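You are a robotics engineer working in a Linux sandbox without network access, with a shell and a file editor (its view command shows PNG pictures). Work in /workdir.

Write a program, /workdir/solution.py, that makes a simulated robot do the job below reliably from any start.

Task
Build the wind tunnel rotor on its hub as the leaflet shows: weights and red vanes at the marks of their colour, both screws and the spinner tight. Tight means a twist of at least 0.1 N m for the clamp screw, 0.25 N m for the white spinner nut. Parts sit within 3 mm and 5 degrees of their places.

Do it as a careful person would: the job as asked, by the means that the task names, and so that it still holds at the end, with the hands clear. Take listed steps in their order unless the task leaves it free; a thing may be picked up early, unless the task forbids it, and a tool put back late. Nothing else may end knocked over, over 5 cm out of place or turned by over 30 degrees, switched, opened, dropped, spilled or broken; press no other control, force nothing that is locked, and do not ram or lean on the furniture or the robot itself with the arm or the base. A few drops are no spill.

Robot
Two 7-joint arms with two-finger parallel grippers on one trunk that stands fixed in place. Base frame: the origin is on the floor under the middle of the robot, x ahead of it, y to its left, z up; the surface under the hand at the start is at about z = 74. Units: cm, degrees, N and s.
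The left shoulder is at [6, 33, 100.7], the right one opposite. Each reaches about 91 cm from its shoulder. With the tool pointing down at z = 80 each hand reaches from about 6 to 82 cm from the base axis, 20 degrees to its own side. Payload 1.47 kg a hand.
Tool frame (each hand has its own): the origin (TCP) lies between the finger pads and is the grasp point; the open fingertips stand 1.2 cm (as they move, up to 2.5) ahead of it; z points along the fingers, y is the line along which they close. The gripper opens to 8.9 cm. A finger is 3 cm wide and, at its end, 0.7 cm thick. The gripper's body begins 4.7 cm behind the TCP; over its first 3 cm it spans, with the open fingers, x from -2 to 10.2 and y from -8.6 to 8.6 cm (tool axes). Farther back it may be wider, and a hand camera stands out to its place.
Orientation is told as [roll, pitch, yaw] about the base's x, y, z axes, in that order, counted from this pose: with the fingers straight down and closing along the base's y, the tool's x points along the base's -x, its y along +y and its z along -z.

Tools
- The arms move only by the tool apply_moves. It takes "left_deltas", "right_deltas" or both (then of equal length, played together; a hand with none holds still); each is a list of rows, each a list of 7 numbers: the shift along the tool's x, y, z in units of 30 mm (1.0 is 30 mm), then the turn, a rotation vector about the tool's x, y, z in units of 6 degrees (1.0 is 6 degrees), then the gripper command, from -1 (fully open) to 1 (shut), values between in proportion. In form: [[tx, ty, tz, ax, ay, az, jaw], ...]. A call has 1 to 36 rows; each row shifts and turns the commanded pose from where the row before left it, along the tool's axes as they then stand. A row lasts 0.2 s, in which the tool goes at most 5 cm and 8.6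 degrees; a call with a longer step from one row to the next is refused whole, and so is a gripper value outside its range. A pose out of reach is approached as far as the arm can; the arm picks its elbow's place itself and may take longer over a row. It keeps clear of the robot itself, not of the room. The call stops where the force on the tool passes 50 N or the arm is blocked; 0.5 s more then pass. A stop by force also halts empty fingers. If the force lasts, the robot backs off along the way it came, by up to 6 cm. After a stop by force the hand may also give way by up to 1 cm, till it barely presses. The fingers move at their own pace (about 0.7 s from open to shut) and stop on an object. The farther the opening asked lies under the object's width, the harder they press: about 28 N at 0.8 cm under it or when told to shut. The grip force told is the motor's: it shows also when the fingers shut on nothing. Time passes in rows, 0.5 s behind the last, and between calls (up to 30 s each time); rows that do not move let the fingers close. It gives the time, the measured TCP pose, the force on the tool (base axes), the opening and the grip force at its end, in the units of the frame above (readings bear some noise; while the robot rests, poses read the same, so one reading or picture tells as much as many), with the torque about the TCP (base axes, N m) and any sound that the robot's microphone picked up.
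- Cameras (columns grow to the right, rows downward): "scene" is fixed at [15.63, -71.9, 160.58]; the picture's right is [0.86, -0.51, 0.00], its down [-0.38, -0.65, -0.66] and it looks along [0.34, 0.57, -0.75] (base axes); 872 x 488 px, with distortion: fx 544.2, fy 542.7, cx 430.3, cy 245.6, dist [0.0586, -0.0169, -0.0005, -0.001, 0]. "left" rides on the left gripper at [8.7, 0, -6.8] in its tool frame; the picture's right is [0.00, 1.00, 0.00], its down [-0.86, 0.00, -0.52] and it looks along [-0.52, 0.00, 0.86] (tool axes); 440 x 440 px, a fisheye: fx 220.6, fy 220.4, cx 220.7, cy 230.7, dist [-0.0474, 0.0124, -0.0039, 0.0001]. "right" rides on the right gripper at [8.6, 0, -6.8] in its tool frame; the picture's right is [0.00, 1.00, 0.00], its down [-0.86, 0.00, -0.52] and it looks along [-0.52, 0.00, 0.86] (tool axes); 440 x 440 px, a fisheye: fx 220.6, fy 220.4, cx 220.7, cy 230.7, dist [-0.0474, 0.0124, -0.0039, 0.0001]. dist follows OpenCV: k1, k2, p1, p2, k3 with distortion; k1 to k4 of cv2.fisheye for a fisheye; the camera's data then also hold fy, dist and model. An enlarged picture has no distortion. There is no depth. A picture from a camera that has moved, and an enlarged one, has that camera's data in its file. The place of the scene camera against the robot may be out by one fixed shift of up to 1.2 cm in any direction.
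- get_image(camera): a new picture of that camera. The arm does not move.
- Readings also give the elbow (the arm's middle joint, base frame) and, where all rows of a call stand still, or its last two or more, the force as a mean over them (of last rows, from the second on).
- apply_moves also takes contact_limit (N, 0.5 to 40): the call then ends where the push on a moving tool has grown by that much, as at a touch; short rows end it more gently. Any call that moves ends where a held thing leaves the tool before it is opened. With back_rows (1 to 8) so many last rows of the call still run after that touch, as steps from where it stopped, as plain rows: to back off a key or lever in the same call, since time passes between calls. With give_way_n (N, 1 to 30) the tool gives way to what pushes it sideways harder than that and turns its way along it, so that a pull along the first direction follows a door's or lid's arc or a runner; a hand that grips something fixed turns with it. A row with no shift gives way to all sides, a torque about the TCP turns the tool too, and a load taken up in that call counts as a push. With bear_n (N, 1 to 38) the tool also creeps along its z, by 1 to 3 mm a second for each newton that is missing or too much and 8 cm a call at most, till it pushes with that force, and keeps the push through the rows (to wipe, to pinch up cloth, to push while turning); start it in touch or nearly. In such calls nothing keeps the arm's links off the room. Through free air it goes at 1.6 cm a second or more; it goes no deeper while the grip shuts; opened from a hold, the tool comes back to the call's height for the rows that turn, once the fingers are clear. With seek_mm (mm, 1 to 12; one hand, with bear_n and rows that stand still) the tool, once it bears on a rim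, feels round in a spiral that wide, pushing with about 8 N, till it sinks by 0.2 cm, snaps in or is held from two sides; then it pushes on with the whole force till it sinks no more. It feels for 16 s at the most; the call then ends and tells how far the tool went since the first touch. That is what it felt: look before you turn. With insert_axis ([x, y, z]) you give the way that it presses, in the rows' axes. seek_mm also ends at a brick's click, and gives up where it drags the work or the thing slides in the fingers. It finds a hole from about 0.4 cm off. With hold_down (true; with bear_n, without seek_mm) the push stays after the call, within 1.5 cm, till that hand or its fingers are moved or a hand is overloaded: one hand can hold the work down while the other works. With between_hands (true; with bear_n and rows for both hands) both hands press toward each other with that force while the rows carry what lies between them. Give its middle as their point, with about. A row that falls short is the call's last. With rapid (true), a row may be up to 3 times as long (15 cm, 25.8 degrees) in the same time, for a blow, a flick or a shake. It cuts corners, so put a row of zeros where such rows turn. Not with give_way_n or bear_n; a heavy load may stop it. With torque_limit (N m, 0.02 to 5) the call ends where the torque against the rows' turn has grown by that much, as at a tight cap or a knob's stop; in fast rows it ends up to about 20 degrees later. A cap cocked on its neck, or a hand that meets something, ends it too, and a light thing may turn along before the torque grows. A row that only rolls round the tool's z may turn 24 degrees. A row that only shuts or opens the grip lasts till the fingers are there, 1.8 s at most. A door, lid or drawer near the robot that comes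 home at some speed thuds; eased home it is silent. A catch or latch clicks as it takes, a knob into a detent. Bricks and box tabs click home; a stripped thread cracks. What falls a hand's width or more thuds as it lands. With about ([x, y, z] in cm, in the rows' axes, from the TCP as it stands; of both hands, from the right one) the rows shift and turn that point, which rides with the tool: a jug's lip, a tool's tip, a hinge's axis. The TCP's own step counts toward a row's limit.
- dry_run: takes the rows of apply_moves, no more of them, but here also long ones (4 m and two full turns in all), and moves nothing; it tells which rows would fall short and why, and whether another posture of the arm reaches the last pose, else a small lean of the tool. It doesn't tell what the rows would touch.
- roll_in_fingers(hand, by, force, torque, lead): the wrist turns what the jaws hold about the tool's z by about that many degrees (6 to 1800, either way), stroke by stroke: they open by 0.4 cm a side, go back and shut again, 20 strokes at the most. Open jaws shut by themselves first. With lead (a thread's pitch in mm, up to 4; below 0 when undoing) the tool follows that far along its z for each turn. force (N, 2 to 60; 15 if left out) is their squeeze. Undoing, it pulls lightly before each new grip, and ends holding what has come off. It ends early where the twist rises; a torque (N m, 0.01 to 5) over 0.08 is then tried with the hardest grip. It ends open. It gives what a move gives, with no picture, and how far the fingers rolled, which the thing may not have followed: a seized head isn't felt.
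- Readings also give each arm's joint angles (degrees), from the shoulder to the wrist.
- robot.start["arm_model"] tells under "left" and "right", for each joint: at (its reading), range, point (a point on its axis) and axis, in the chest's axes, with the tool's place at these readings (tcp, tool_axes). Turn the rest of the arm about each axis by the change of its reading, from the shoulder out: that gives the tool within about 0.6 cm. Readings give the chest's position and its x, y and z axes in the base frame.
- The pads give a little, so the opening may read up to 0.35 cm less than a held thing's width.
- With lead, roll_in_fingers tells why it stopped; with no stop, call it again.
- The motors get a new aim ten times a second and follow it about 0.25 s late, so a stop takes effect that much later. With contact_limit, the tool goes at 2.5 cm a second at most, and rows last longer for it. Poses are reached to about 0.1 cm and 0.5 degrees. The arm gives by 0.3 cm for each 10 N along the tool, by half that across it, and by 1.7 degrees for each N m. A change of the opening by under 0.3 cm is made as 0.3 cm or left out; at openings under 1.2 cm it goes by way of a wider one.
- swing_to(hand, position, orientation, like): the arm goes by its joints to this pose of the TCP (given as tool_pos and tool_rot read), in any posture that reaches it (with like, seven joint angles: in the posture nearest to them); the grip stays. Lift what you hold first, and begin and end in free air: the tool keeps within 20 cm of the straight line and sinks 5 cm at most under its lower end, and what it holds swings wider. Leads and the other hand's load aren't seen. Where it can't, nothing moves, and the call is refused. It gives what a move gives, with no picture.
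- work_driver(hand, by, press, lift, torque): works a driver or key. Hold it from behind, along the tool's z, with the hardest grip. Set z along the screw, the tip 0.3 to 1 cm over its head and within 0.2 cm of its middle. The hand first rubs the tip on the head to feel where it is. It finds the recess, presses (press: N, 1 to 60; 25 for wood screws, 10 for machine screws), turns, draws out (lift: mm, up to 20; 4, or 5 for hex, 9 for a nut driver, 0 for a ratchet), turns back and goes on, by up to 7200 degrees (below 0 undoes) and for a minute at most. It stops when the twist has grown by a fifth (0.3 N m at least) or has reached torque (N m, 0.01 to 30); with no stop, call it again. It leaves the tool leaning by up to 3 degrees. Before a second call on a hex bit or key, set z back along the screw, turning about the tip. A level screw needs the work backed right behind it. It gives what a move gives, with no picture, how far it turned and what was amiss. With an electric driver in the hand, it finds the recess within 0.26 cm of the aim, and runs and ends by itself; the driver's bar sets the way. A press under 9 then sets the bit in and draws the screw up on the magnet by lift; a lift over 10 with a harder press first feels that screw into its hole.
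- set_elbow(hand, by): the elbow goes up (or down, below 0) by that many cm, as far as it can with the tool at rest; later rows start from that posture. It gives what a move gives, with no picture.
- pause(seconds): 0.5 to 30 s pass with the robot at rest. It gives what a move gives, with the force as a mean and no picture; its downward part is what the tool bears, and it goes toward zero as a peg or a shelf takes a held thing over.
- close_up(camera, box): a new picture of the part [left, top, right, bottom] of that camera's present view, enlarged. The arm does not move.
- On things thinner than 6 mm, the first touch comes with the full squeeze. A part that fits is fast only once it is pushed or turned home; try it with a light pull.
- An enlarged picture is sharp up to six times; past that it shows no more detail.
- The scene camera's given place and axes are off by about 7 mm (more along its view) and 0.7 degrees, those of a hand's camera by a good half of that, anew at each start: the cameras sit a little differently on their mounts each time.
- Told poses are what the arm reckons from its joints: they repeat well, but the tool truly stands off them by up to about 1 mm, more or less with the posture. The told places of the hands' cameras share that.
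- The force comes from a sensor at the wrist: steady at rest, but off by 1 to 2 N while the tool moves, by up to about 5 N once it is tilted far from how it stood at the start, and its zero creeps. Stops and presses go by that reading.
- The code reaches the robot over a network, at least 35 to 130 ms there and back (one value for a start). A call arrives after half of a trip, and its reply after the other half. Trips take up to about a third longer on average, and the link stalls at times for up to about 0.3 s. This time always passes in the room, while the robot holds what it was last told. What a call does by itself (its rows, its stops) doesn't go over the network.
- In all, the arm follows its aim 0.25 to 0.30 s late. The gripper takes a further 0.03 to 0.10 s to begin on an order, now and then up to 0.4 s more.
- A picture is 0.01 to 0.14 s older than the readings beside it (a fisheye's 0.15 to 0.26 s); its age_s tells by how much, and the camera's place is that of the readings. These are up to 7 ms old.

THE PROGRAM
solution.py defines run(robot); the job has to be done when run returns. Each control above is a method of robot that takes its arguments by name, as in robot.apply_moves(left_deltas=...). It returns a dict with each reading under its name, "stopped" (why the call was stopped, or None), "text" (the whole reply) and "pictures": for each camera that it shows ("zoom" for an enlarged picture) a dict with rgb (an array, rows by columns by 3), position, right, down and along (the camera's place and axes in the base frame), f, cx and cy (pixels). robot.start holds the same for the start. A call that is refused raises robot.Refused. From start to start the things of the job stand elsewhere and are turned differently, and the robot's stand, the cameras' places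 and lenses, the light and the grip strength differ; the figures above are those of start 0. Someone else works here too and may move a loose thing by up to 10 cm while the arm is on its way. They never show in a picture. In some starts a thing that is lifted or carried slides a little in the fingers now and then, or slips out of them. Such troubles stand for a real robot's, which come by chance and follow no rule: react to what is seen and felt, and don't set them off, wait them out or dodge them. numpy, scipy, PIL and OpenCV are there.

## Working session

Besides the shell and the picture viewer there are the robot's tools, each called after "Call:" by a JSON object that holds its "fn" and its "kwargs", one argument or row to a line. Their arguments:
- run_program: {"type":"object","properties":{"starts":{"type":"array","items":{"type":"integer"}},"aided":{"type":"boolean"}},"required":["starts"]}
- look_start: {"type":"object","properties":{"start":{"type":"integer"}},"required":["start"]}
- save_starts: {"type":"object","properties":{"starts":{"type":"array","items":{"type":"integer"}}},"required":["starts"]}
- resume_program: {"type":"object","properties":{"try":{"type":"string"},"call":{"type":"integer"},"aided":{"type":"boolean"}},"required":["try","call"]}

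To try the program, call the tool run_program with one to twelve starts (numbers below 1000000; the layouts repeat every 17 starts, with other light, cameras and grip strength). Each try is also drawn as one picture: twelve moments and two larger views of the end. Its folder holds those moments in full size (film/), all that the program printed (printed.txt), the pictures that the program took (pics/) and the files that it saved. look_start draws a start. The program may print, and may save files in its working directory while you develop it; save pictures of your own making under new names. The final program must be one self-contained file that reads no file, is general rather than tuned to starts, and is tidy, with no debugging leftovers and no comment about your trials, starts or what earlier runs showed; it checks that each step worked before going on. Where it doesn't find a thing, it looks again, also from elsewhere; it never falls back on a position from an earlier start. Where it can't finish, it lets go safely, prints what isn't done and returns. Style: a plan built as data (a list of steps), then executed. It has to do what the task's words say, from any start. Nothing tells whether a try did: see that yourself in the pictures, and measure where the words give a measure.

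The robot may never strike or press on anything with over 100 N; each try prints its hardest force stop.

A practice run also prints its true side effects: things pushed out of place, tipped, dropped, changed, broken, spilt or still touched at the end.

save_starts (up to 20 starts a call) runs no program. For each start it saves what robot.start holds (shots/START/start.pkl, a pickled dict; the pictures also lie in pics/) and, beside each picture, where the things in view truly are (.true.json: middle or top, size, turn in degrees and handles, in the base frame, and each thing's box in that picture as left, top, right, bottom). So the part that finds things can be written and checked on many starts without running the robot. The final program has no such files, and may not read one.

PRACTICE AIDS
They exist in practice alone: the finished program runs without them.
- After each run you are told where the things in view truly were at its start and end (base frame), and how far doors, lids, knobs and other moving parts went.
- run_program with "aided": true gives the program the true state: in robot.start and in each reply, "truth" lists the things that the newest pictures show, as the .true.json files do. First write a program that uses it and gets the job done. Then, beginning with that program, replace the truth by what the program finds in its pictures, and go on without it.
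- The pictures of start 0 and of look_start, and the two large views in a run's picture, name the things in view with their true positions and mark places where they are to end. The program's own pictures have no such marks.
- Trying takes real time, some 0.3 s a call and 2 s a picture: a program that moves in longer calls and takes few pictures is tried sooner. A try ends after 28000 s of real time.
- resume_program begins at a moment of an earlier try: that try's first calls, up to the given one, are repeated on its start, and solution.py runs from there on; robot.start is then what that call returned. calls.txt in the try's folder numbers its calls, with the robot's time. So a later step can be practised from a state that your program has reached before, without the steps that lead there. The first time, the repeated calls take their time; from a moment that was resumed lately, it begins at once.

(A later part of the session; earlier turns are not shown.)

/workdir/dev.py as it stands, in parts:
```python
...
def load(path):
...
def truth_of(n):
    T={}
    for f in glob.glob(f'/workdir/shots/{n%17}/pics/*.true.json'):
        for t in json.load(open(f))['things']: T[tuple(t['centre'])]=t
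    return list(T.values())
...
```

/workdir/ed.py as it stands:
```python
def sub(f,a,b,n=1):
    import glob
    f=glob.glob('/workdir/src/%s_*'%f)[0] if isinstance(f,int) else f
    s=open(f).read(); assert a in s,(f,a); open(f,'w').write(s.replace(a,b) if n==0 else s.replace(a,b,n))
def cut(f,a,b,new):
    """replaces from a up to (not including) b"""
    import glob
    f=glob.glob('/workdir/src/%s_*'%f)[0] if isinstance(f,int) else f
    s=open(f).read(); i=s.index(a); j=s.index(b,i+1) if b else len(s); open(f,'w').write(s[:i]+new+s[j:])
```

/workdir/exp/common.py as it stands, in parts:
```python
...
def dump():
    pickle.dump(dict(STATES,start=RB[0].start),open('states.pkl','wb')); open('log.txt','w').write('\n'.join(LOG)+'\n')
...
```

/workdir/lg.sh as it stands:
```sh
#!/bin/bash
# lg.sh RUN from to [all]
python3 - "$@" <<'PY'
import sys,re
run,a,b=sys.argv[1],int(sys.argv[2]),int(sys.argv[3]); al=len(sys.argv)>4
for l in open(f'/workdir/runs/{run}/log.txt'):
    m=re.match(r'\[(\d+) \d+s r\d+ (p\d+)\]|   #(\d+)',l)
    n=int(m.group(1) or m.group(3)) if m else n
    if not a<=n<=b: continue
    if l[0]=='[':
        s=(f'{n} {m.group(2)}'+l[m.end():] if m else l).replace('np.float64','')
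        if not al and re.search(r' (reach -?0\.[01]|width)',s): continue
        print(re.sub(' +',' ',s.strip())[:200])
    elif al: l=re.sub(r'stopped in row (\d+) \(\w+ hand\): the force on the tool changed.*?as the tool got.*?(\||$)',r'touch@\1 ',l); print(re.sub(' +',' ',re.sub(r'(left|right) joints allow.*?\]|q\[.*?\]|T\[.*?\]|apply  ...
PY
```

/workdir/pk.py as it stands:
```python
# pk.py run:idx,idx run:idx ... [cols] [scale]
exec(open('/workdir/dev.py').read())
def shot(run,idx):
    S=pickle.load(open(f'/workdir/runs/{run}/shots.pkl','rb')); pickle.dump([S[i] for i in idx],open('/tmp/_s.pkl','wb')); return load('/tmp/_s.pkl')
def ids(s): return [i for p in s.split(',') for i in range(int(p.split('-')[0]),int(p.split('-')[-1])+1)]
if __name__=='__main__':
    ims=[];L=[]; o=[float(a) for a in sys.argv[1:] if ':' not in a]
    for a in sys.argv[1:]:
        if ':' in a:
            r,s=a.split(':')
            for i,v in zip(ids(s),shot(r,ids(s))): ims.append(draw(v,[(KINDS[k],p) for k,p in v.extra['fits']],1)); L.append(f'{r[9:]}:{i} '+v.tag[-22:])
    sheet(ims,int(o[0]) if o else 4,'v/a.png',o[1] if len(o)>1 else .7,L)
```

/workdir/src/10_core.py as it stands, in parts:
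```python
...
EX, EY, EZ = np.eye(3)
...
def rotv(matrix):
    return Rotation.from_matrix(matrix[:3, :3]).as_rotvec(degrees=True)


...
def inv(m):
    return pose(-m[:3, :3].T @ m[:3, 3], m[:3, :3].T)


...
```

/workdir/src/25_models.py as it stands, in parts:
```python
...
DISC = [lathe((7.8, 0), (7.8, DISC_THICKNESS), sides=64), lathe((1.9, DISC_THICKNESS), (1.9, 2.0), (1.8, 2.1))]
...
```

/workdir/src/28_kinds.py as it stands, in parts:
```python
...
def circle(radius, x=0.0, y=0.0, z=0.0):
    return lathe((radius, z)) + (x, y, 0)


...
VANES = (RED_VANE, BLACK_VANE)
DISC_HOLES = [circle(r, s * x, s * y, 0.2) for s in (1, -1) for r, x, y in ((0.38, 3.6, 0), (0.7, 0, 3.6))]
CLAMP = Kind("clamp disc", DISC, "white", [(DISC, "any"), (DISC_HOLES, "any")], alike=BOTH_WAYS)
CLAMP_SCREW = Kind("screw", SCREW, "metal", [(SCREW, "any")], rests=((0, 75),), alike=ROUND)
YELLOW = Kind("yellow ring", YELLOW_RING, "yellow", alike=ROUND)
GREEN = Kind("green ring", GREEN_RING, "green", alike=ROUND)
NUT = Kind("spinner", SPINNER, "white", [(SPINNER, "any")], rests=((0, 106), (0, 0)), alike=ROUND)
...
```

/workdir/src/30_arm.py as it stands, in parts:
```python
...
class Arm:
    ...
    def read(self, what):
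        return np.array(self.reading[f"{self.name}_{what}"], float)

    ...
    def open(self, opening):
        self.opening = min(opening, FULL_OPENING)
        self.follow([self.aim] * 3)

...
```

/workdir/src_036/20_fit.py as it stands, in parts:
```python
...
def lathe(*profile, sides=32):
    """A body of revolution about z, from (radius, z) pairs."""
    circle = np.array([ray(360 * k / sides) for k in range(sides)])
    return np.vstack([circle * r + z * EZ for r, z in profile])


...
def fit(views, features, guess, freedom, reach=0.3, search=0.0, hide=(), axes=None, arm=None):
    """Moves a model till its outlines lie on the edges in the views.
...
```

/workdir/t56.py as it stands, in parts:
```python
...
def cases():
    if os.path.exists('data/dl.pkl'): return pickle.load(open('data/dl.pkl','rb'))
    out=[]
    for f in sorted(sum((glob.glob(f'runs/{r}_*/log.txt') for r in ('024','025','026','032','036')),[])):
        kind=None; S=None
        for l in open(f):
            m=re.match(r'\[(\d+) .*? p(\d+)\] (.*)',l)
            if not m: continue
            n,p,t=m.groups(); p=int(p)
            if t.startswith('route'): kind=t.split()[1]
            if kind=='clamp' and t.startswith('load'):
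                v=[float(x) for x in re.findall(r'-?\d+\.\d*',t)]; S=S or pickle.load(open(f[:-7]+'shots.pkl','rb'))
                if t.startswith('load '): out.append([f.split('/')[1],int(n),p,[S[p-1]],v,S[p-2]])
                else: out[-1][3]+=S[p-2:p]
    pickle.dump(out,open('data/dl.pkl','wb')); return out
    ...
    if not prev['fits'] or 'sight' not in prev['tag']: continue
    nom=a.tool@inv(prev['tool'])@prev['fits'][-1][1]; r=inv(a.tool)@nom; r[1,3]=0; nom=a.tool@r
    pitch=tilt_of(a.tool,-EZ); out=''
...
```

View /workdir/v/a.png

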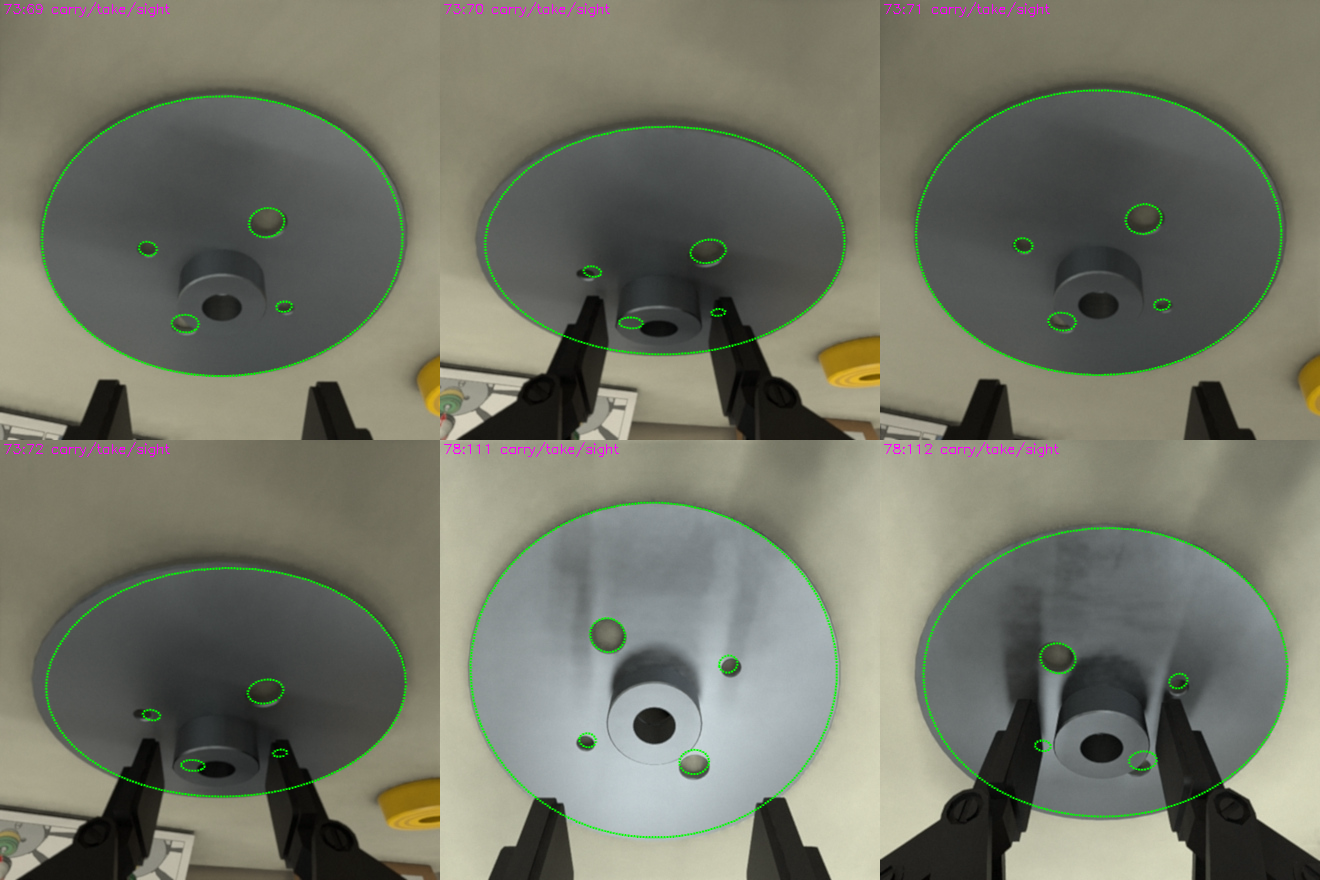

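```bash
cd /workdir && export OMP_NUM_THREADS=1; cat > t73.py <<'E'
# disc sightings replayed
exec(open('pk.py').read().split("if __name")[0])
import re,os
def cases():
    if os.path.exists('data/ds.pkl'): return pickle.load(open('data/ds.pkl','rb'))
    out=[]
    for f in sorted(sum((glob.glob(f'runs/{r}_*/log.txt') for r in ('032','037')),[])):
        S=None
        for l in open(f):
            m=re.match(r'\[(\d+) .*? p(\d+)\] sight clamp',l)
            if m: S=S or pickle.load(open(f[:-7]+'shots.pkl','rb')); out.append((f.split('/')[1],int(m.group(2)),S[int(m.group(2))-1]))
    pickle.dump(out,open('data/ds.pkl','wb')); return out
np.set_printoptions(precision=2)
if __name__=='__main__':
  print([t for t in truth_of(5) if 'disc' in t['name']])
  for run,p,s in cases():
    pickle.dump([s],open('/tmp/_h.pkl','wb')); a=load('/tmp/_h.pkl')[0]; g=s['fits'][-1][1]; out=''
    for F,z in (([(DISC,'steel'),(DISC_HOLES,'any')],0),([(DISC,'any'),(DISC_HOLES,'any')],0),([(DISC,'any'),(DISC_HOLES,'any')],.5)):
        w,sh=fit([a],F,g,(.5,.5,z,0,0,4),.25,.7); out+=f' | {(w-g)[:3,3]} {rotv(w@inv(g))[2]:.1f} {sh:.2f}'
    print(run,p,'%.2f'%g[2,3],'%.1f'%(a.eye[2]-74),out)
E
python3 t73.py
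```

```text
[{'name': 'rotor clamp disc', 'centre': [72.5, 5.5, 75.0], 'size': [15.6, 15.6, 2.1], 'yaw': 77.0, 'tilt': 0, 'foot_top_z': [74.0, 76.1], 'box': [167, 260, 222, 300]}]
032_start44 108 74.21 18.0  | [-0.  0.  0.] -0.0 0.92 | [-0.01  0.04  0.  ] -0.2 0.95 | [-0.    0.04  0.  ] -0.2 0.89
032_start44 109 74.21 10.5  | [-0.01  0.    0.  ] 0.0 0.57 | [0.04 0.04 0.  ] -0.5 0.61 | [ 0.04  0.04 -0.13] -0.3 0.89
032_start45 103 74.11 17.6  | [ 0. -0.  0.] 0.0 0.96 | [ 0.04 -0.01  0.  ] 0.1 0.96 | [ 0.04 -0.01  0.01] 0.1 0.96
032_start45 104 74.11 10.0  | [-0. -0.  0.] 0.0 0.90 | [ 0.02 -0.01  0.  ] 0.5 0.76 | [ 0.03 -0.01  0.07] 0.8 0.93
032_start46 76 74.16 17.0  | [-0.  0.  0.] 0.0 0.94 | [-0.01  0.04  0.  ] 0.0 0.94 | [-0.01  0.04 -0.05] 0.0 0.88
032_start46 77 74.16 9.6  | [-0.01  0.01  0.  ] 0.2 0.92 | [0.08 0.02 0.  ] -1.2 0.69 | [0.04 0.   0.06] -0.6 0.82
032_start46 112 74.14 17.2  | [-0. -0.  0.] -0.0 0.95 | [ 0.01 -0.04  0.  ] 0.2 0.95 | [-0.   -0.03 -0.02] 0.1 0.95
032_start46 113 74.14 9.7  | [-0. -0.  0.] 0.0 0.81 | [-0.   -0.03  0.  ] -0.2 0.80 | [ 0.02 -0.04  0.06] -0.2 0.90
032_start47 88 74.14 17.0  | [-0.  0.  0.] 0.0 0.93 | [ 0.02 -0.03  0.  ] -0.2 0.94 | [ 0.02 -0.03 -0.05] 0.1 0.90
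032_start47 89 74.14 9.5  | [-0.  0.  0.] 0.0 0.92 | [ 0.01 -0.03  0.  ] -1.0 0.81 | [ 0.04 -0.02  0.04] -1.5 0.91
032_start47 217 74.14 16.9  | [0. 0. 0.] -0.0 0.95 | [ 0.02 -0.03  0.  ] 0.1 0.86 | [ 0.01 -0.03 -0.1 ] -0.1 0.89
032_start47 218 74.14 9.5  | [-0.  0.  0.] -0.0 0.96 | [ 0.01 -0.03  0.  ] 0.0 0.90 | [ 0.02 -0.02  0.02] 0.1 0.94
032_start48 119 74.12 17.9  | [-0.  0.  0.] 0.0 0.97 | [0.04 0.   0.  ] -0.1 0.96 | [ 0.04  0.   -0.  ] -0.1 0.96
032_start48 120 74.12 10.4  | [-0.  0.  0.] 0.1 0.94 | [0.03 0.02 0.  ] -0.6 0.89 | [0.02 0.03 0.04] -1.2 0.93
032_start49 111 74.23 16.8  | [-0. -0.  0.] -0.0 0.96 | [0.05 0.01 0.  ] 0.1 0.95 | [0.05 0.01 0.02] 0.0 0.97
032_start49 112 74.23 9.5  | [-0.  0.  0.] 0.0 0.90 | [0.04 0.02 0.  ] 0.5 0.89 | [0.04 0.02 0.05] 0.5 0.90
032_start50 82 74.00 17.0  | [-0. -0.  0.] -0.0 0.88 | [ 0.01 -0.03  0.  ] 0.1 0.85 | [ 0.02 -0.02  0.08] 0.3 0.95
032_start50 83 74.00 9.6  | [-0.16  0.22  0.  ] 1.2 0.07 | [ 0.14 -0.25  0.  ] 1.9 0.05 | [-0.02 -0.19  0.09] 0.0 0.05
032_start50 84 74.00 17.1  | [0.42 0.14 0.  ] 2.4 0.04 | [-0.34  0.15  0.  ] -2.3 0.06 | [-0.11 -0.13 -0.39] 1.5 0.06
032_start50 91 74.00 16.8  | [-0.  0.  0.] 0.0 0.89 | [0.03 0.03 0.  ] -0.3 0.84 | [0.04 0.01 0.08] -0.2 0.94
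032_start50 92 74.00 9.6  | [-0.  0.  0.] 0.3 0.65 | [0.01 0.05 0.  ] 0.7 0.48 | [ 0.06 -0.03  0.17] -0.2 0.91
032_start50 133 74.00 17.1  | [-0. -0.  0.] -0.0 0.78 | [ 0.   -0.03  0.  ] 0.2 0.77 | [ 0.02 -0.02  0.1 ] 0.4 0.95
032_start50 134 74.00 9.5  | [-0.01 -0.    0.  ] -0.3 0.58 | [-0.06 -0.05  0.  ] -0.8 0.53 | [-0.02 -0.03  0.15] 1.3 0.89
032_start51 107 74.18 17.6  | [-0.  0.  0.] 0.0 0.96 | [0.05 0.03 0.  ] -0.0 0.96 | [ 0.05  0.03 -0.03] -0.0 0.94
032_start51 108 74.18 10.0  | [-0.  0.  0.] 0.4 0.91 | [0.04 0.04 0.  ] -0.2 0.87 | [0.04 0.03 0.03] -0.2 0.91
032_start51 134 74.20 17.5  | [0. 0. 0.] -0.0 0.94 | [ 0.03 -0.03  0.  ] 0.1 0.97 | [ 0.03 -0.03 -0.01] 0.1 0.96
032_start51 135 74.20 10.1  | [-0.  0.  0.] 0.0 0.95 | [ 0.02 -0.04  0.  ] 0.1 0.92 | [ 0.02 -0.03  0.01] -0.0 0.93
032_start52 122 74.00 17.4  | [-0.  0.  0.] 0.0 0.85 | [-0.    0.04  0.  ] 0.6 0.81 | [0.   0.02 0.11] 0.4 0.94
032_start52 123 74.00 10.0  | [-0.  0.  0.] -0.0 0.67 | [-0.09  0.14  0.  ] 1.7 0.52 | [-0.05  0.05  0.16] 0.6 0.89
032_start53 76 74.14 17.3  | [-0. -0.  0.] -0.0 0.91 | [ 0.03 -0.02  0.  ] -0.1 0.92 | [ 0.03 -0.01  0.03] -0.2 0.93
032_start53 77 74.14 9.9  | [-0. -0.  0.] -0.1 0.92 | [ 0.01 -0.03  0.  ] 0.0 0.84 | [ 0.02 -0.02  0.06] 0.3 0.92
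032_start53 110 74.20 17.5  | [ 0. -0.  0.] 0.0 0.96 | [ 0.03 -0.02  0.  ] -0.1 0.97 | [ 0.03 -0.02 -0.04] -0.0 0.95
032_start53 111 74.20 9.9  | [-0. -0.  0.] -0.0 0.89 | [ 0.03 -0.02  0.  ] 0.8 0.85 | [ 0.04 -0.01  0.05] 1.1 0.91
032_start54 95 74.12 17.8  | [ 0. -0.  0.] -0.0 0.92 | [0.04 0.   0.  ] 0.2 0.86 | [0.03 0.01 0.08] 0.4 0.96
032_start54 96 74.12 10.2  | [ 0. -0.  0.] -0.2 0.87 | [ 0.04 -0.01  0.  ] 0.6 0.60 | [0.04 0.01 0.11] 1.4 0.91
032_start54 140 74.15 17.4  | [-0. -0.  0.] -0.0 0.94 | [ 0.   -0.02  0.  ] -0.0 0.92 | [ 0.   -0.03 -0.04] -0.1 0.88
032_start54 141 74.15 9.9  | [-0. -0.  0.] -0.0 0.92 | [ 0.01 -0.02  0.  ] 0.2 0.85 | [0.04 0.01 0.04] 0.6 0.85
032_start55 77 74.15 17.6  | [-0.  0.  0.] -0.0 0.94 | [0.05 0.02 0.  ] -0.1 0.94 | [ 0.05  0.02 -0.  ] -0.1 0.93
032_start55 78 74.15 10.1  | [-0.  0.  0.] 0.2 0.91 | [0.05 0.02 0.  ] -0.9 0.86 | [ 0.05 -0.    0.04] -1.2 0.95
032_start55 133 74.15 17.6  | [-0. -0.  0.] -0.0 0.92 | [ 0.02 -0.04  0.  ] 0.2 0.93 | [ 0.02 -0.03  0.01] 0.2 0.94
032_start55 134 74.15 10.2  | [-0. -0.  0.] -0.1 0.96 | [ 0.02 -0.03  0.  ] 0.2 0.92 | [ 0.02 -0.03  0.02] 0.6 0.91
037_start68 86 74.00 17.5  | [-0.03 -0.03  0.  ] 0.3 0.91 | [0. 0. 0.] 0.0 0.83 | [ 0.   -0.01  0.09] -0.3 0.94
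037_start68 87 74.00 10.0  | [-0.12  0.03  0.  ] 1.8 0.53 | [-0.  0.  0.] 0.1 0.48 | [-0.15  0.11  0.23] -0.9 0.90
037_start68 118 74.00 17.5  | [0.   0.03 0.  ] -0.0 0.48 | [0. 0. 0.] 0.0 0.76 | [0.01 0.   0.12] 0.0 0.91
037_start68 119 74.00 9.9  | [-0.01  0.03  0.  ] -0.2 0.51 | [-0. -0.  0.] -0.1 0.50 | [0.13 0.05 0.19] 1.7 0.92
037_start69 120 74.00 17.8  | [-0.02 -0.03  0.  ] -0.1 0.93 | [-0. -0.  0.] 0.0 0.93 | [-0.   -0.01  0.03] -0.1 0.97
037_start69 121 74.00 10.3  | [ 0.07 -0.12  0.  ] -1.9 0.60 | [-0.  0.  0.] 0.1 0.51 | [ 0.04 -0.06  0.15] 0.3 0.92
037_start70 76 74.00 17.0  | [0.05 0.05 0.  ] 0.2 0.50 | [-0. -0.  0.] -0.1 0.55 | [0.02 0.01 0.19] 0.4 0.95
037_start70 77 74.00 9.5  | [-0.05 -0.01  0.  ] -1.1 0.46 | [-0. -0.  0.] -0.1 0.40 | [0.1  0.1  0.24] 2.2 0.94
037_start70 106 74.00 17.0  | [-0.03 -0.07  0.  ] -0.2 0.56 | [0. 0. 0.] -0.0 0.61 | [-0.03 -0.03  0.18] 1.1 0.96
037_start70 107 74.00 9.5  | [ 0.13 -0.01  0.  ] -2.0 0.45 | [-0.  0.  0.] 0.1 0.42 | [0.24 0.05 0.26] -1.6 0.82
037_start71 97 74.00 17.6  | [-0.01  0.04  0.  ] -0.5 0.53 | [-0.  0.  0.] -0.5 0.58 | [0.  0.  0.2] 0.4 0.96
037_start71 98 74.00 10.1  | [-0.05 -0.08  0.  ] -1.5 0.52 | [-0.04 -0.08  0.  ] -1.2 0.36 | [-0.06 -0.15  0.2 ] 0.4 0.93
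037_start71 130 74.00 17.6  | [0.01 0.03 0.  ] -0.2 0.78 | [ 0. -0.  0.] 0.0 0.85 | [0.02 0.01 0.08] -0.2 0.95
037_start71 131 74.00 10.1  | [0.15 0.02 0.  ] 2.2 0.54 | [-0.01 -0.01  0.  ] -0.3 0.53 | [0.08 0.03 0.15] 0.7 0.92
037_start72 67 74.00 18.2  | [-0.05 -0.01  0.  ] 0.2 0.93 | [-0.  0.  0.] -0.0 0.95 | [-0. -0.  0.] -0.0 0.95
037_start72 68 74.00 10.6  | [-0.03 -0.04  0.  ] 0.8 0.92 | [-0.    0.01  0.  ] -0.1 0.77 | [-0.   -0.03  0.08] -0.3 0.92
037_start72 116 74.00 18.1  | [-0.03  0.02  0.  ] -0.2 0.91 | [-0. -0.  0.] -0.0 0.93 | [0. 0. 0.] 0.0 0.92
037_start72 117 74.00 10.6  | [0.01 0.06 0.  ] -0.7 0.76 | [-0. -0.  0.] -0.0 0.76 | [0.01 0.03 0.07] 0.7 0.91
037_start73 70 74.00 14.2  | [-0.08 -0.01  0.  ] -0.7 0.80 | [-0.  0.  0.] -0.1 0.68 | [-0.08  0.02  0.1 ] 0.2 0.77
037_start73 71 74.00 7.2  | [ 0.   -0.05  0.  ] -0.5 0.48 | [-0.  0.  0.] 0.0 0.29 | [-0.06 -0.17  0.2 ] -0.0 0.72
037_start73 72 74.00 14.2  | [-0.08 -0.01  0.  ] -0.6 0.78 | [-0.  0.  0.] 0.0 0.64 | [-0.09  0.03  0.1 ] 0.4 0.78
037_start73 73 74.00 7.2  | [-0.08 -0.2   0.  ] -3.2 0.49 | [0. 0. 0.] 0.1 0.45 | [-0.11 -0.29  0.2 ] -1.9 0.67
037_start74 109 74.00 17.1  | [-0.02 -0.05  0.  ] -0.8 0.74 | [ 0. -0.  0.] -0.0 0.70 | [ 0.01 -0.02  0.12] -0.0 0.93
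037_start74 110 74.00 9.5  | [ 0.06 -0.2   0.  ] -2.5 0.47 | [0. 0. 0.] -0.0 0.38 | [ 0.03 -0.11  0.24] 1.0 0.88
037_start75 81 74.00 18.2  | [-0.02  0.05  0.  ] -0.9 0.45 | [0. 0. 0.] -0.3 0.62 | [0.   0.02 0.21] 0.6 0.94
037_start75 82 74.00 10.6  | [-0.04  0.01  0.  ] 0.1 0.95 | [-0. -0.  0.] 0.0 0.85 | [-0. -0.  0.] 0.0 0.86
037_start75 119 74.00 18.3  | [-0.03 -0.05  0.  ] 1.1 0.54 | [ 0. -0.  0.] 0.0 0.61 | [ 0.02 -0.06  0.19] -0.5 0.93
037_start75 120 74.00 10.6  | [ 0.02 -0.11  0.  ] 0.3 0.50 | [ 0. -0.  0.] 0.1 0.48 | [ 0.06 -0.1   0.19] -2.4 0.88
037_start76 124 74.00 9.0  | [0.05 0.07 0.  ] 0.9 0.67 | [-0.01 -0.01  0.  ] -0.2 0.59 | [0.   0.17 0.13] 0.9 0.75
037_start76 125 74.00 3.2  | [-0.05  0.01  0.  ] -1.8 0.49 | [-0.04 -0.03  0.  ] -0.5 0.43 | [-0.08  0.28  0.24] 1.7 0.69
037_start77 80 74.00 17.5  | [0.04 0.04 0.  ] 0.2 0.51 | [-0. -0.  0.] 0.1 0.57 | [ 0.02 -0.    0.18] 0.1 0.95
037_start77 81 74.00 10.0  | [0.08 0.08 0.  ] 1.2 0.39 | [-0. -0.  0.] -0.0 0.41 | [0.1  0.05 0.22] 1.7 0.92
037_start77 110 74.00 18.2  | [-0.03 -0.06  0.  ] -0.3 0.51 | [0.01 0.   0.  ] -0.1 0.64 | [ 0.   -0.    0.17] 0.6 0.97
037_start77 111 74.00 10.7  | [-0.24 -0.25  0.  ] 0.5 0.43 | [0.01 0.01 0.  ] -0.5 0.40 | [-0.14 -0.18  0.26] 1.9 0.89
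037_start78 112 74.00 17.7  | [-0.03 -0.05  0.  ] 1.2 0.45 | [-0. -0.  0.] 0.1 0.55 | [-0.   -0.    0.29] -1.0 0.97
037_start78 113 74.00 10.1  | [ 0.07 -0.08  0.  ] 0.2 0.44 | [-0.03  0.01  0.  ] 0.4 0.38 | [ 0.19 -0.06  0.26] -3.5 0.85
037_start79 177 74.00 18.2  | [0.   0.03 0.  ] -0.2 0.83 | [-0. -0.  0.] -0.0 0.80 | [0.01 0.01 0.11] 0.1 0.96
037_start79 178 74.00 10.7  | [-0.02  0.02  0.  ] -0.2 0.52 | [0. 0. 0.] -0.0 0.49 | [0.07 0.09 0.2 ] 2.5 0.91
```

```bash
cd /workdir && export OMP_NUM_THREADS=1; grep -ah " bit " runs/03[27]_*/log.txt | awk '{printf "%s ", $NF}'; echo; grep -ah "height clamp" runs/03[27]_*/log.txt | awk '{printf "%s ", $NF}'; echo; grep -ah "insert clamp" runs/037_*/log.txt | awk '{printf "%s ", $8}'; echo; cat > t74.py <<'E'
exec(open('t73.py').read().split("\nif __name")[0])
for kind in (YELLOW,GREEN,NUT):
  out=[]
  for f in sorted(glob.glob('runs/037_*/log.txt'))[:8]:
    S=pickle.load(open(f[:-7]+'shots.pkl','rb'))
    for l in open(f):
        m=re.match(r'\[(\d+) .*? p(\d+)\] sight '+kind.name,l)
        if m:
            s=S[int(m.group(2))-1]; pickle.dump([s],open('/tmp/_h.pkl','wb')); a=load('/tmp/_h.pkl')[0]; g=s['fits'][-1][1]
            w,sh=fit([a],kind.features,g,(.5,.5,.5,0,0,4),.25,.7); out.append(f'{a.eye[2]-74:.0f}:{w[2,3]-74:.2f}')
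  print(kind.name,*out)
E
python3 t74.py
```

```text
-0.15 0.02 -0.09 -0.07 0.08 0.08 0.00 -0.14 -0.12 -0.15 0.03 -0.14 -0.15 -0.06 0.04 0.03 0.08 0.04 0.09 0.01 0.16 0.16 0.19 0.19 -0.18 -0.26 -0.09 -0.35 -0.15 -0.06 0.90 0.17 -0.03 -0.07 0.12 0.05 -0.06 -0.00 0.14 0.03 -0.07 -0.18 -0.13 -0.04 -0.09 -0.21 
-0.03 0.00 -0.09 -0.05 -0.00 -0.09 -0.02 -0.07 -0.09 -0.06 0.00 -0.03 -0.11 -0.12 -0.08 -0.06 -0.05 0.01 -0.03 -0.07 -0.10 -0.11 -0.10 
1.24 0.10 0.11 1.33 0.10 0.17 0.12 0.22 0.16 0.25 0.15 0.59 0.18 
yellow ring 17:0.17 10:0.13 14:0.16 7:0.06 16:0.28 9:0.19 17:0.19 10:0.13 17:0.18 10:0.14 18:0.12 10:0.06 16:-0.02 9:0.15 17:0.25 9:0.13
green ring 17:0.05 9:0.11 17:0.03 10:0.03 18:0.08 10:0.07 16:0.14 9:0.18 17:0.05 10:0.04 18:-0.03 10:0.04 13:0.07 6:0.05 16:0.08 9:0.10
spinner 18:-0.10 10:-0.08 18:-0.07 10:-0.02 17:-0.16 9:-0.09 17:-0.04 10:0.02 17:-0.23 10:-0.15 17:-0.07 9:-0.01 18:-0.15 10:-0.07
```

```bash
cd /workdir && export OMP_NUM_THREADS=1; cat > t75.py <<'E'
exec(open('t73.py').read().split("\nif __name")[0])
C=[]
for run,p,s in cases()[::1]:
    if run.startswith('032') and len(C)>16: continue
    pickle.dump([s],open('/tmp/_h%d.pkl'%os.getpid(),'wb')); a=load('/tmp/_h%d.pkl'%os.getpid())[0]; g=s['fits'][-1][1].copy(); g=fit([a],CLAMP.features,g,(.5,.5,.5,0,0,4),.25,.7)[0]; g[2,3]=74; C.append((a,g))
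P=eval(sys.argv[1]); R=np.zeros((len(C),len(P)))
for i,(a,g) in enumerate(C):
  for j,(z0,z1,r,zh) in enumerate(P):
    F=[([lathe((r,z0),(r,z1),sides=64),DISC[1]],'any'),([h*(1,1,0)+zh*EZ for h in DISC_HOLES],'any')]
    R[i,j]=fit([a],F,g,(.5,.5,0,0,0,4),.25,0)[1]
for p,r in zip(P,R.T): print(p,'%.3f %.2f'%(r.mean(),np.percentile(r,10)))
E
python3 t75.py "[(0,.32,7.8,.2),(0,.4,7.8,.3),(0,.5,7.8,.4),(0,.6,7.8,.4),(0,.45,7.8,.35)]" & python3 t75.py "[(.17,.5,7.8,.4),(0,.5,7.8,.25),(0,.5,7.8,.5),(0,.55,7.76,.4),(0,.4,7.85,.3)]"; wait
```

```text
(0.17, 0.5, 7.8, 0.4) 0.839 0.65
(0, 0.5, 7.8, 0.25) 0.789 0.58
(0, 0.5, 7.8, 0.5) 0.803 0.57
(0, 0.55, 7.76, 0.4) 0.825 0.61
(0, 0.4, 7.85, 0.3) 0.792 0.61
(0, 0.32, 7.8, 0.2) 0.606 0.40
(0, 0.4, 7.8, 0.3) 0.735 0.47
(0, 0.5, 7.8, 0.4) 0.816 0.58
(0, 0.6, 7.8, 0.4) 0.723 0.51
(0, 0.45, 7.8, 0.35) 0.800 0.56
```

```bash
cd /workdir && export OMP_NUM_THREADS=1; PYTHONPATH=. python3 - <<'E'
from ed import *
sub(28,"""DISC_HOLES = [circle(r, s * x, s * y, 0.2) for""","""DISC_OUTLINE = [DISC[0] + 0.16 * EZ, DISC[1]]
DISC_HOLES = [circle(r, s * x, s * y, 0.38) for""")
sub(28,"""[(DISC, "any"), (DISC_HOLES, "any")]""","""[(DISC_OUTLINE, "any"), (DISC_HOLES, "any")]""")
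E
sed -i "s/('024','025','026','032','036')/('026','032','036','037')/" t56.py; rm data/dl.pkl; python3 - <<'E'
import re
s=open('/workdir/t56.py').read()
s=s.replace("nom=a.tool@inv(prev['tool'])@prev['fits'][-1][1];","g=prev['fits'][-1][1].copy(); g[2,3]=74; pickle.dump([prev],open('/tmp/_h2.pkl','wb')); g=fit(load('/tmp/_h2.pkl'),CLAMP.features,g,(.5,.5,0,0,0,4),.25,.7)[0]; nom=a.tool@inv(prev['tool'])@g;")
open('/workdir/t56.py','w').write(s)
E
python3 t56.py; ./lg.sh 037_start72 555 575 a
```

```text
026_start32 110  0 1 0.9  | [ 0.02  0.02 -0.02] 0.93 | [ 0.03  0.03 -0.17] 0.93
026_start33 151  0 1 0.81  | [-0.    0.06  0.04] 0.91 | [-0.    0.06 -0.11] 0.90
026_start34 121  0 1 0.79  | [ 0.03  0.04 -0.05] 0.86 | [ 0.03  0.04 -0.2 ] 0.82
026_start35 120  0 1 0.89  | [-0.01 -0.06 -0.07] 0.94 | [-0.01 -0.06 -0.23] 0.91
026_start36 112  0 1 0.87  | [ 0.    0.   -0.12] 0.94 | [ 0.    0.01 -0.27] 0.90
026_start37 131  0 1 0.76  | [ 0.05  0.08 -0.16] 0.81 | [ 0.04  0.07 -0.28] 0.73
026_start38 122  0 1 0.79  | [-0.01 -0.02 -0.03] 0.79 | [-0.01 -0.02 -0.18] 0.77
026_start39 121 20 1 0.75  | [-0.03  0.02 -0.11] 0.81 | [-0.08  0.03 -0.25] 0.77
026_start40 111  0 1 0.87  | [ 0.05 -0.09  0.1 ] 0.84 | [-0.01 -0.07 -0.06] 0.91
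026_start41 130  0 3 0.82  | [ 0.04 -0.01  0.11] 0.36 | [ 0.04 -0.01  0.19] 0.47
026_start42 119 40 1 0.71  | [0.06 0.05 0.06] 0.66 | [-0.04  0.02 -0.05] 0.59
026_start43 106  0 1 0.85  | [-0.01  0.01 -0.04] 0.91 | [-0.01  0.01 -0.19] 0.86
032_start44 110  0 1 0.76  | [0.06 0.03 0.03] 0.89 | [ 0.06  0.03 -0.13] 0.90
032_start45 105  0 1 0.88  | [-0.01 -0.01  0.02] 0.94 | [-0.01 -0.01 -0.13] 0.92
032_start46 114  0 1 0.83  | [ 0.   -0.   -0.06] 0.92 | [ 0.01 -0.   -0.22] 0.89
032_start47 219  0 1 0.85  | [0.01 0.01 0.01] 0.92 | [ 0.01  0.01 -0.14] 0.88
032_start48 121  1 1 0.79  | [0.01 0.02 0.01] 0.93 | [ 0.01  0.02 -0.14] 0.89
032_start49 113  0 1 0.81  | [ 0.03  0.01 -0.12] 0.91 | [ 0.03  0.02 -0.27] 0.91
032_start50 135  0 1 0.82  | [ 0.   -0.06  0.04] 0.95 | [ 0.01 -0.06 -0.12] 0.92
032_start51 136  0 1 0.77  | [-0.01  0.02 -0.07] 0.87 | [-0.01  0.02 -0.22] 0.83
032_start52 124  0 1 0.89  | [ 0.02 -0.01 -0.02] 0.93 | [ 0.03 -0.01 -0.17] 0.91
032_start53 112  0 1 0.82  | [ 0.02  0.   -0.03] 0.92 | [ 0.02  0.01 -0.18] 0.91
032_start54 142  0 1 0.83  | [-0.05  0.04 -0.05] 0.91 | [-0.04  0.05 -0.2 ] 0.82
032_start55 135  0 1 0.84  | [ 0.03  0.06 -0.02] 0.89 | [ 0.03  0.06 -0.17] 0.84
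036_start3 67  0 1 0.86  | [ 0.   -0.   -0.15] 0.89 | [ 0.  -0.  -0.3] 0.86
036_start41 61  0 1 0.82  | [ 0.04 -0.02  0.01] 0.91 | [ 0.04 -0.02 -0.14] 0.83
036_start50 61  0 1 0.72  | [0.02 0.01 0.05] 0.78 | [ 0.03  0.01 -0.09] 0.80
036_start56 61 20 1 0.89  | [-0.08 -0.02 -0.09] 0.74 | [-0.08 -0.03 -0.19] 0.69
036_start59 57 40 3 0.26  | [-0.07  0.01 -0.06] 0.25 | [-0.03 -0.02 -0.14] 0.25
036_start67 59  0 1 0.76  | [-0.   -0.01 -0.05] 0.86 | [ 0.   -0.01 -0.19] 0.90
037_start68 120  0 3 0.88  | [-0.02 -0.05 -0.12] 0.87 | [-0.01 -0.05 -0.27] 0.83
037_start69 122  0 1 0.93  | [ 0.   -0.01  0.03] 0.95 | [ 0.01 -0.   -0.12] 0.90
037_start70 108  0 3 0.86  | [-0.    0.03 -0.08] 0.85 | [-0.    0.03 -0.24] 0.86
037_start71 132  0 3 0.88  | [ 0.03  0.01 -0.06] 0.83 | [ 0.03  0.01 -0.17] 0.81
037_start72 118  0 1 0.92  | [0.02 0.01 0.08] 0.93 | [ 0.02  0.01 -0.07] 0.93
037_start74 111  0 3 0.92  | [ 0.06  0.01 -0.01] 0.91 | [ 0.06  0.01 -0.17] 0.92
037_start75 121  0 1 0.91  | [-0.01  0.   -0.02] 0.91 | [ 0.01 -0.01 -0.18] 0.84
037_start76 126 40 3 0.64  | [-0.03 -0.06 -0.  ] 0.57 | [ 0.    0.01 -0.24] 0.57
037_start77 112  0 3 0.89  | [-0.04  0.03 -0.08] 0.90 | [-0.03  0.03 -0.23] 0.92
037_start78 114  0 1 0.89  | [ 0.08 -0.04  0.04] 0.89 | [ 0.08 -0.04 -0.12] 0.90
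037_start79 179  0 3 0.88  | [ 0.02 -0.01  0.04] 0.91 | [ 0.02 -0.01 -0.12] 0.89
 #555 l 13 contact_limit: 4.0 p[49.66 -9.55 86.52] r[0.1 0.1 -1.5] F[-0.2 0.5 0.7] w2.44 g0.0 touch@12 touch@12
555 p118 height clamp disc -0.05
 #556 l 5 p[49.65 -9.55 94.04] r[0.1 0.0 -1.5] F[-0.1 0.4 0.3] w2.44 g0.1 
556 p118 STEP fit screw 1
556 p118 route screw [42.55 10.55 75.86] [('right', 1.08, (2.6))]
 #557 l 27 p[32.94 45.08 113.96] r[0.0 -0.1 -159.8] F[-0.4 0.0 0.2] w2.44 g0.0 
 #558 r 25 p[42.52 10.91 86.05] r[0.0 -0.1 102.9] F[1.2 -0.2 1.1] w2.07 g0.1 
559 p119 sight screw [-0.03 -0.11] 0.06 0.97
 #560 r 17 contact_limit: 4.0 p[42.49 10.75 78.52] r[0.0 -0.2 103.0] F[1.3 0.0 1.4] w2.07 g0.0 
560 p119 reach 0.01 [ 0.05 -0.04 -0.01]
561 p120 sight screw [-0.01 -0.06] 0.01 1.00
 #562 r 3 p[42.49 10.75 78.52] r[0.0 -0.2 103.0] F[1.2 -0.1 1.4] w1.08 g28.0 
562 p120 width 1.08 1.08
 #563 r 5 contact_limit: 25 p[42.49 10.78 80.07] r[0.0 -0.2 103.0] F[1.2 0.0 1.0] w1.08 g27.9 
 #564 r 19 p[49.65 -5.77 87.76] r[0.0 0.1 81.3] F[1.0 -0.1 1.3] w1.08 g27.6 
565 p121 load [0.04 0.06 0.02] 0.00 0.96
 #566 r 2 p[49.64 -5.71 86.12] r[0.0 0.1 81.3] F[1.1 -0.2 1.3] w1.08 g28.2 
 #567 r 13 contact_limit: 2.5 p[49.59 -5.71 85.34] r[0.4 0.3 81.4] F[3.3 0.4 1.0] w1.08 g28.0 stopped in row 11 (right hand): the force on the tool passed its limit at 50 N (the readings are from after the stop); the commanded pose is now the measured one | st
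567 p121 insert screw 0.11 [3.3 0.4 1. ] [-0.05 -0.01]
 #568 r 3 p[49.49 -5.75 85.41] r[0.4 0.3 81.4] F[1.1 0.1 1.2] w1.63 g0.1 | stops so far: 1 the hardest at 50 N
 #569 r 6 p[49.59 -5.69 92.87] r[0.4 0.3 81.4] F[1.3 -0.1 1.0] w1.63 g0.0 | stops so far: 1 the hardest at 50 N
570 p122 sight screw [-0.13 -0.14] 0.00 1.00
570 p122 STEP fit screw 2
570 p122 route screw [43.8 14.58 75.8 ] [('left', 1.08, 2.8)]
 #571 r 23 p[33.01 -44.98 114.06] r[0.0 -0.2 160.1] F[1.3 0.3 1.1] w1.63 g0.0 | stops so far: 1 the hardest at 50 N
 #572 l 17 p[43.77 14.19 85.84] r[0.0 -0.1 -77.1] F[-0.3 0.1 0.1] w2.05 g0.2 | stops so far: 1 the hardest at 50 N
573 p123 sight screw [-0.06 0.13] 0.35 1.00
 #574 l 16 contact_limit: 4.0 p[43.78 14.45 78.39] r[0.0 -0.1 -76.6] F[-0.1 0.1 0.3] w2.05 g0.2 | stops so far: 1 the hardest at 50 N
574 p123 reach -0.06 [ 0.09 -0.02 0.06]
575 p124 sight screw [ 0.12 -0.23] 0.02 1.00
```

```bash
cd /workdir && for f in runs/0[23]*/log.txt; do grep -a -m1 -B1 "hardest at" $f | tr '\n' ' ' | sed -E 's/joints allow[^]]*\]//; s/q\[[^]]*\]//g' | awk -v f=$f '{if(NF) print f, $0}' | grep -ao "^[^ ]*\|#[0-9]* [a-z_ ]*[0-9]* {[^}]*}\|hardest at [0-9]* N" | tr '\n' ' ' | awk 'NF'; done; ./lg.sh 037_start79 780 900 | head -60
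```

```text
runs/020_start9/log.txt #501 apply r 3 {'bear_n': 8, 'seek_mm': 3.5, 'insert_axis': [-0.0017453283658983088, -0.001745325707611866, 0.9999969538288951]} hardest at 50 N 
runs/025_start29/log.txt #614 apply r 3 {} hardest at 62 N 
runs/032_start49/log.txt #283 apply r 4 {} #284 apply r 3 {} hardest at 51 N 
runs/037_start72/log.txt #566 apply r 2 {} #567 apply r 13 {'contact_limit': 2.5} hardest at 50 N 
781 p181 insert clamp disc 0.18 [ 0.5 0.1 -3. ] [0.1 0.08]
786 p181 height clamp disc -0.10
787 p181 STEP fit screw 1
787 p181 route screw [38.86 18.17 75.88] [('right', 1.08, 2.6)]
791 p182 sight screw [-0.06 -0.04] 0.02 0.92
793 p183 sight screw [-0.05 0.17] 0.19 0.96
797 p184 load [-0.1 0.03 -0.09] 0.00 1.00
799 p184 insert screw 0.07 [-0.5 0.4 -0.3] [-0.03 0.09]
802 p185 sight screw [-0.06 0.03] 0.07 1.00
802 p185 STEP fit screw 2
802 p185 route screw [39.29 22.32 75.85] [('right', 1.08, (2.7))]
805 p186 sight screw [0.04 0.06] 0.12 0.89
807 p187 sight screw [-0. -0.01] 0.09 0.94
812 p188 load [0.07 0.05 0.17] 0.00 0.96
817 p190 load2 [ 0.07 -0.01 -0.11] 0.06 1.00 1
822 p190 insert screw 0.31 [ 0.3 -0.3 0. ] [0.03 0.04]
824 p190 TROUBLE fit screw 2 the right arm met something on its way
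825 p190 TROUBLE free the hands the screw slipped out of the right hand
826 p190 STEP fit screw 2
835 p193 examined screw [46.56 -9.51 83.3 ] [ 0.04 -0.07 -0.7 ] 0.00 0.94
835 p193 STEP tighten screw 1
844 p196 examined driver [ 44. -47.87 85.55] [-0.04 -0.03 0. ] 0.00 0.88
844 p196 route driver [ 43.95 -47.9 85.55] [('right', 4.2, (0.5))]
846 p197 sight driver [ 0.04 -0. ] 0.47 0.66
848 p198 sight driver [-0.07 -0.04] 0.58 0.75
853 p199 load [0.06 0.03 0.16] 0.00 0.79
855 p199 bit -0.09
857 p200 aim [ 0.04 -0.16] [-0.01 0. ] 0.87
859 p200 driven -0.06
860 p200 STEP tighten screw 2
862 p201 load [0.12 0.14 0.07] 0.00 0.85
867 p203 load2 [0.06 0.14 0.16] 0.21 0.71 1
869 p203 bit -0.21
871 p204 aim [-0.06 -0.09] [-0. 0.01] 0.94
876 p204 driven -0.02
877 p204 STEP put the driver back
878 p204 route driver [46.55 -9.68 97.62] [('right', 4.2, 0.3)]
881 p205 load [0.01 0.12 0.07] 0.00 0.77
886 p205 insert driver 5.33 [-0.2 -0.6 -2.9] [-0.06 -0.19]
888 p205 insert driver -0.07 [ 0.3 -0.3 -3.1] [-0.01 -0.21]
890 p205 STEP fit yellow ring 1
890 p205 route yellow ring [51.8 13.83 74.9 ] [('left', 5.35, 2.0)]
894 p206 sight yellow ring [-0.03 -0.02] 0.34 0.72
896 p207 sight yellow ring [-0.44 -0.47] 0.12 0.09
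898 p208 sight yellow ring [0. 0.] 0.00 0.00
898 p208 TROUBLE fit yellow ring 1 the yellow ring is not where it was
898 p208 STEP fit yellow ring 1
```

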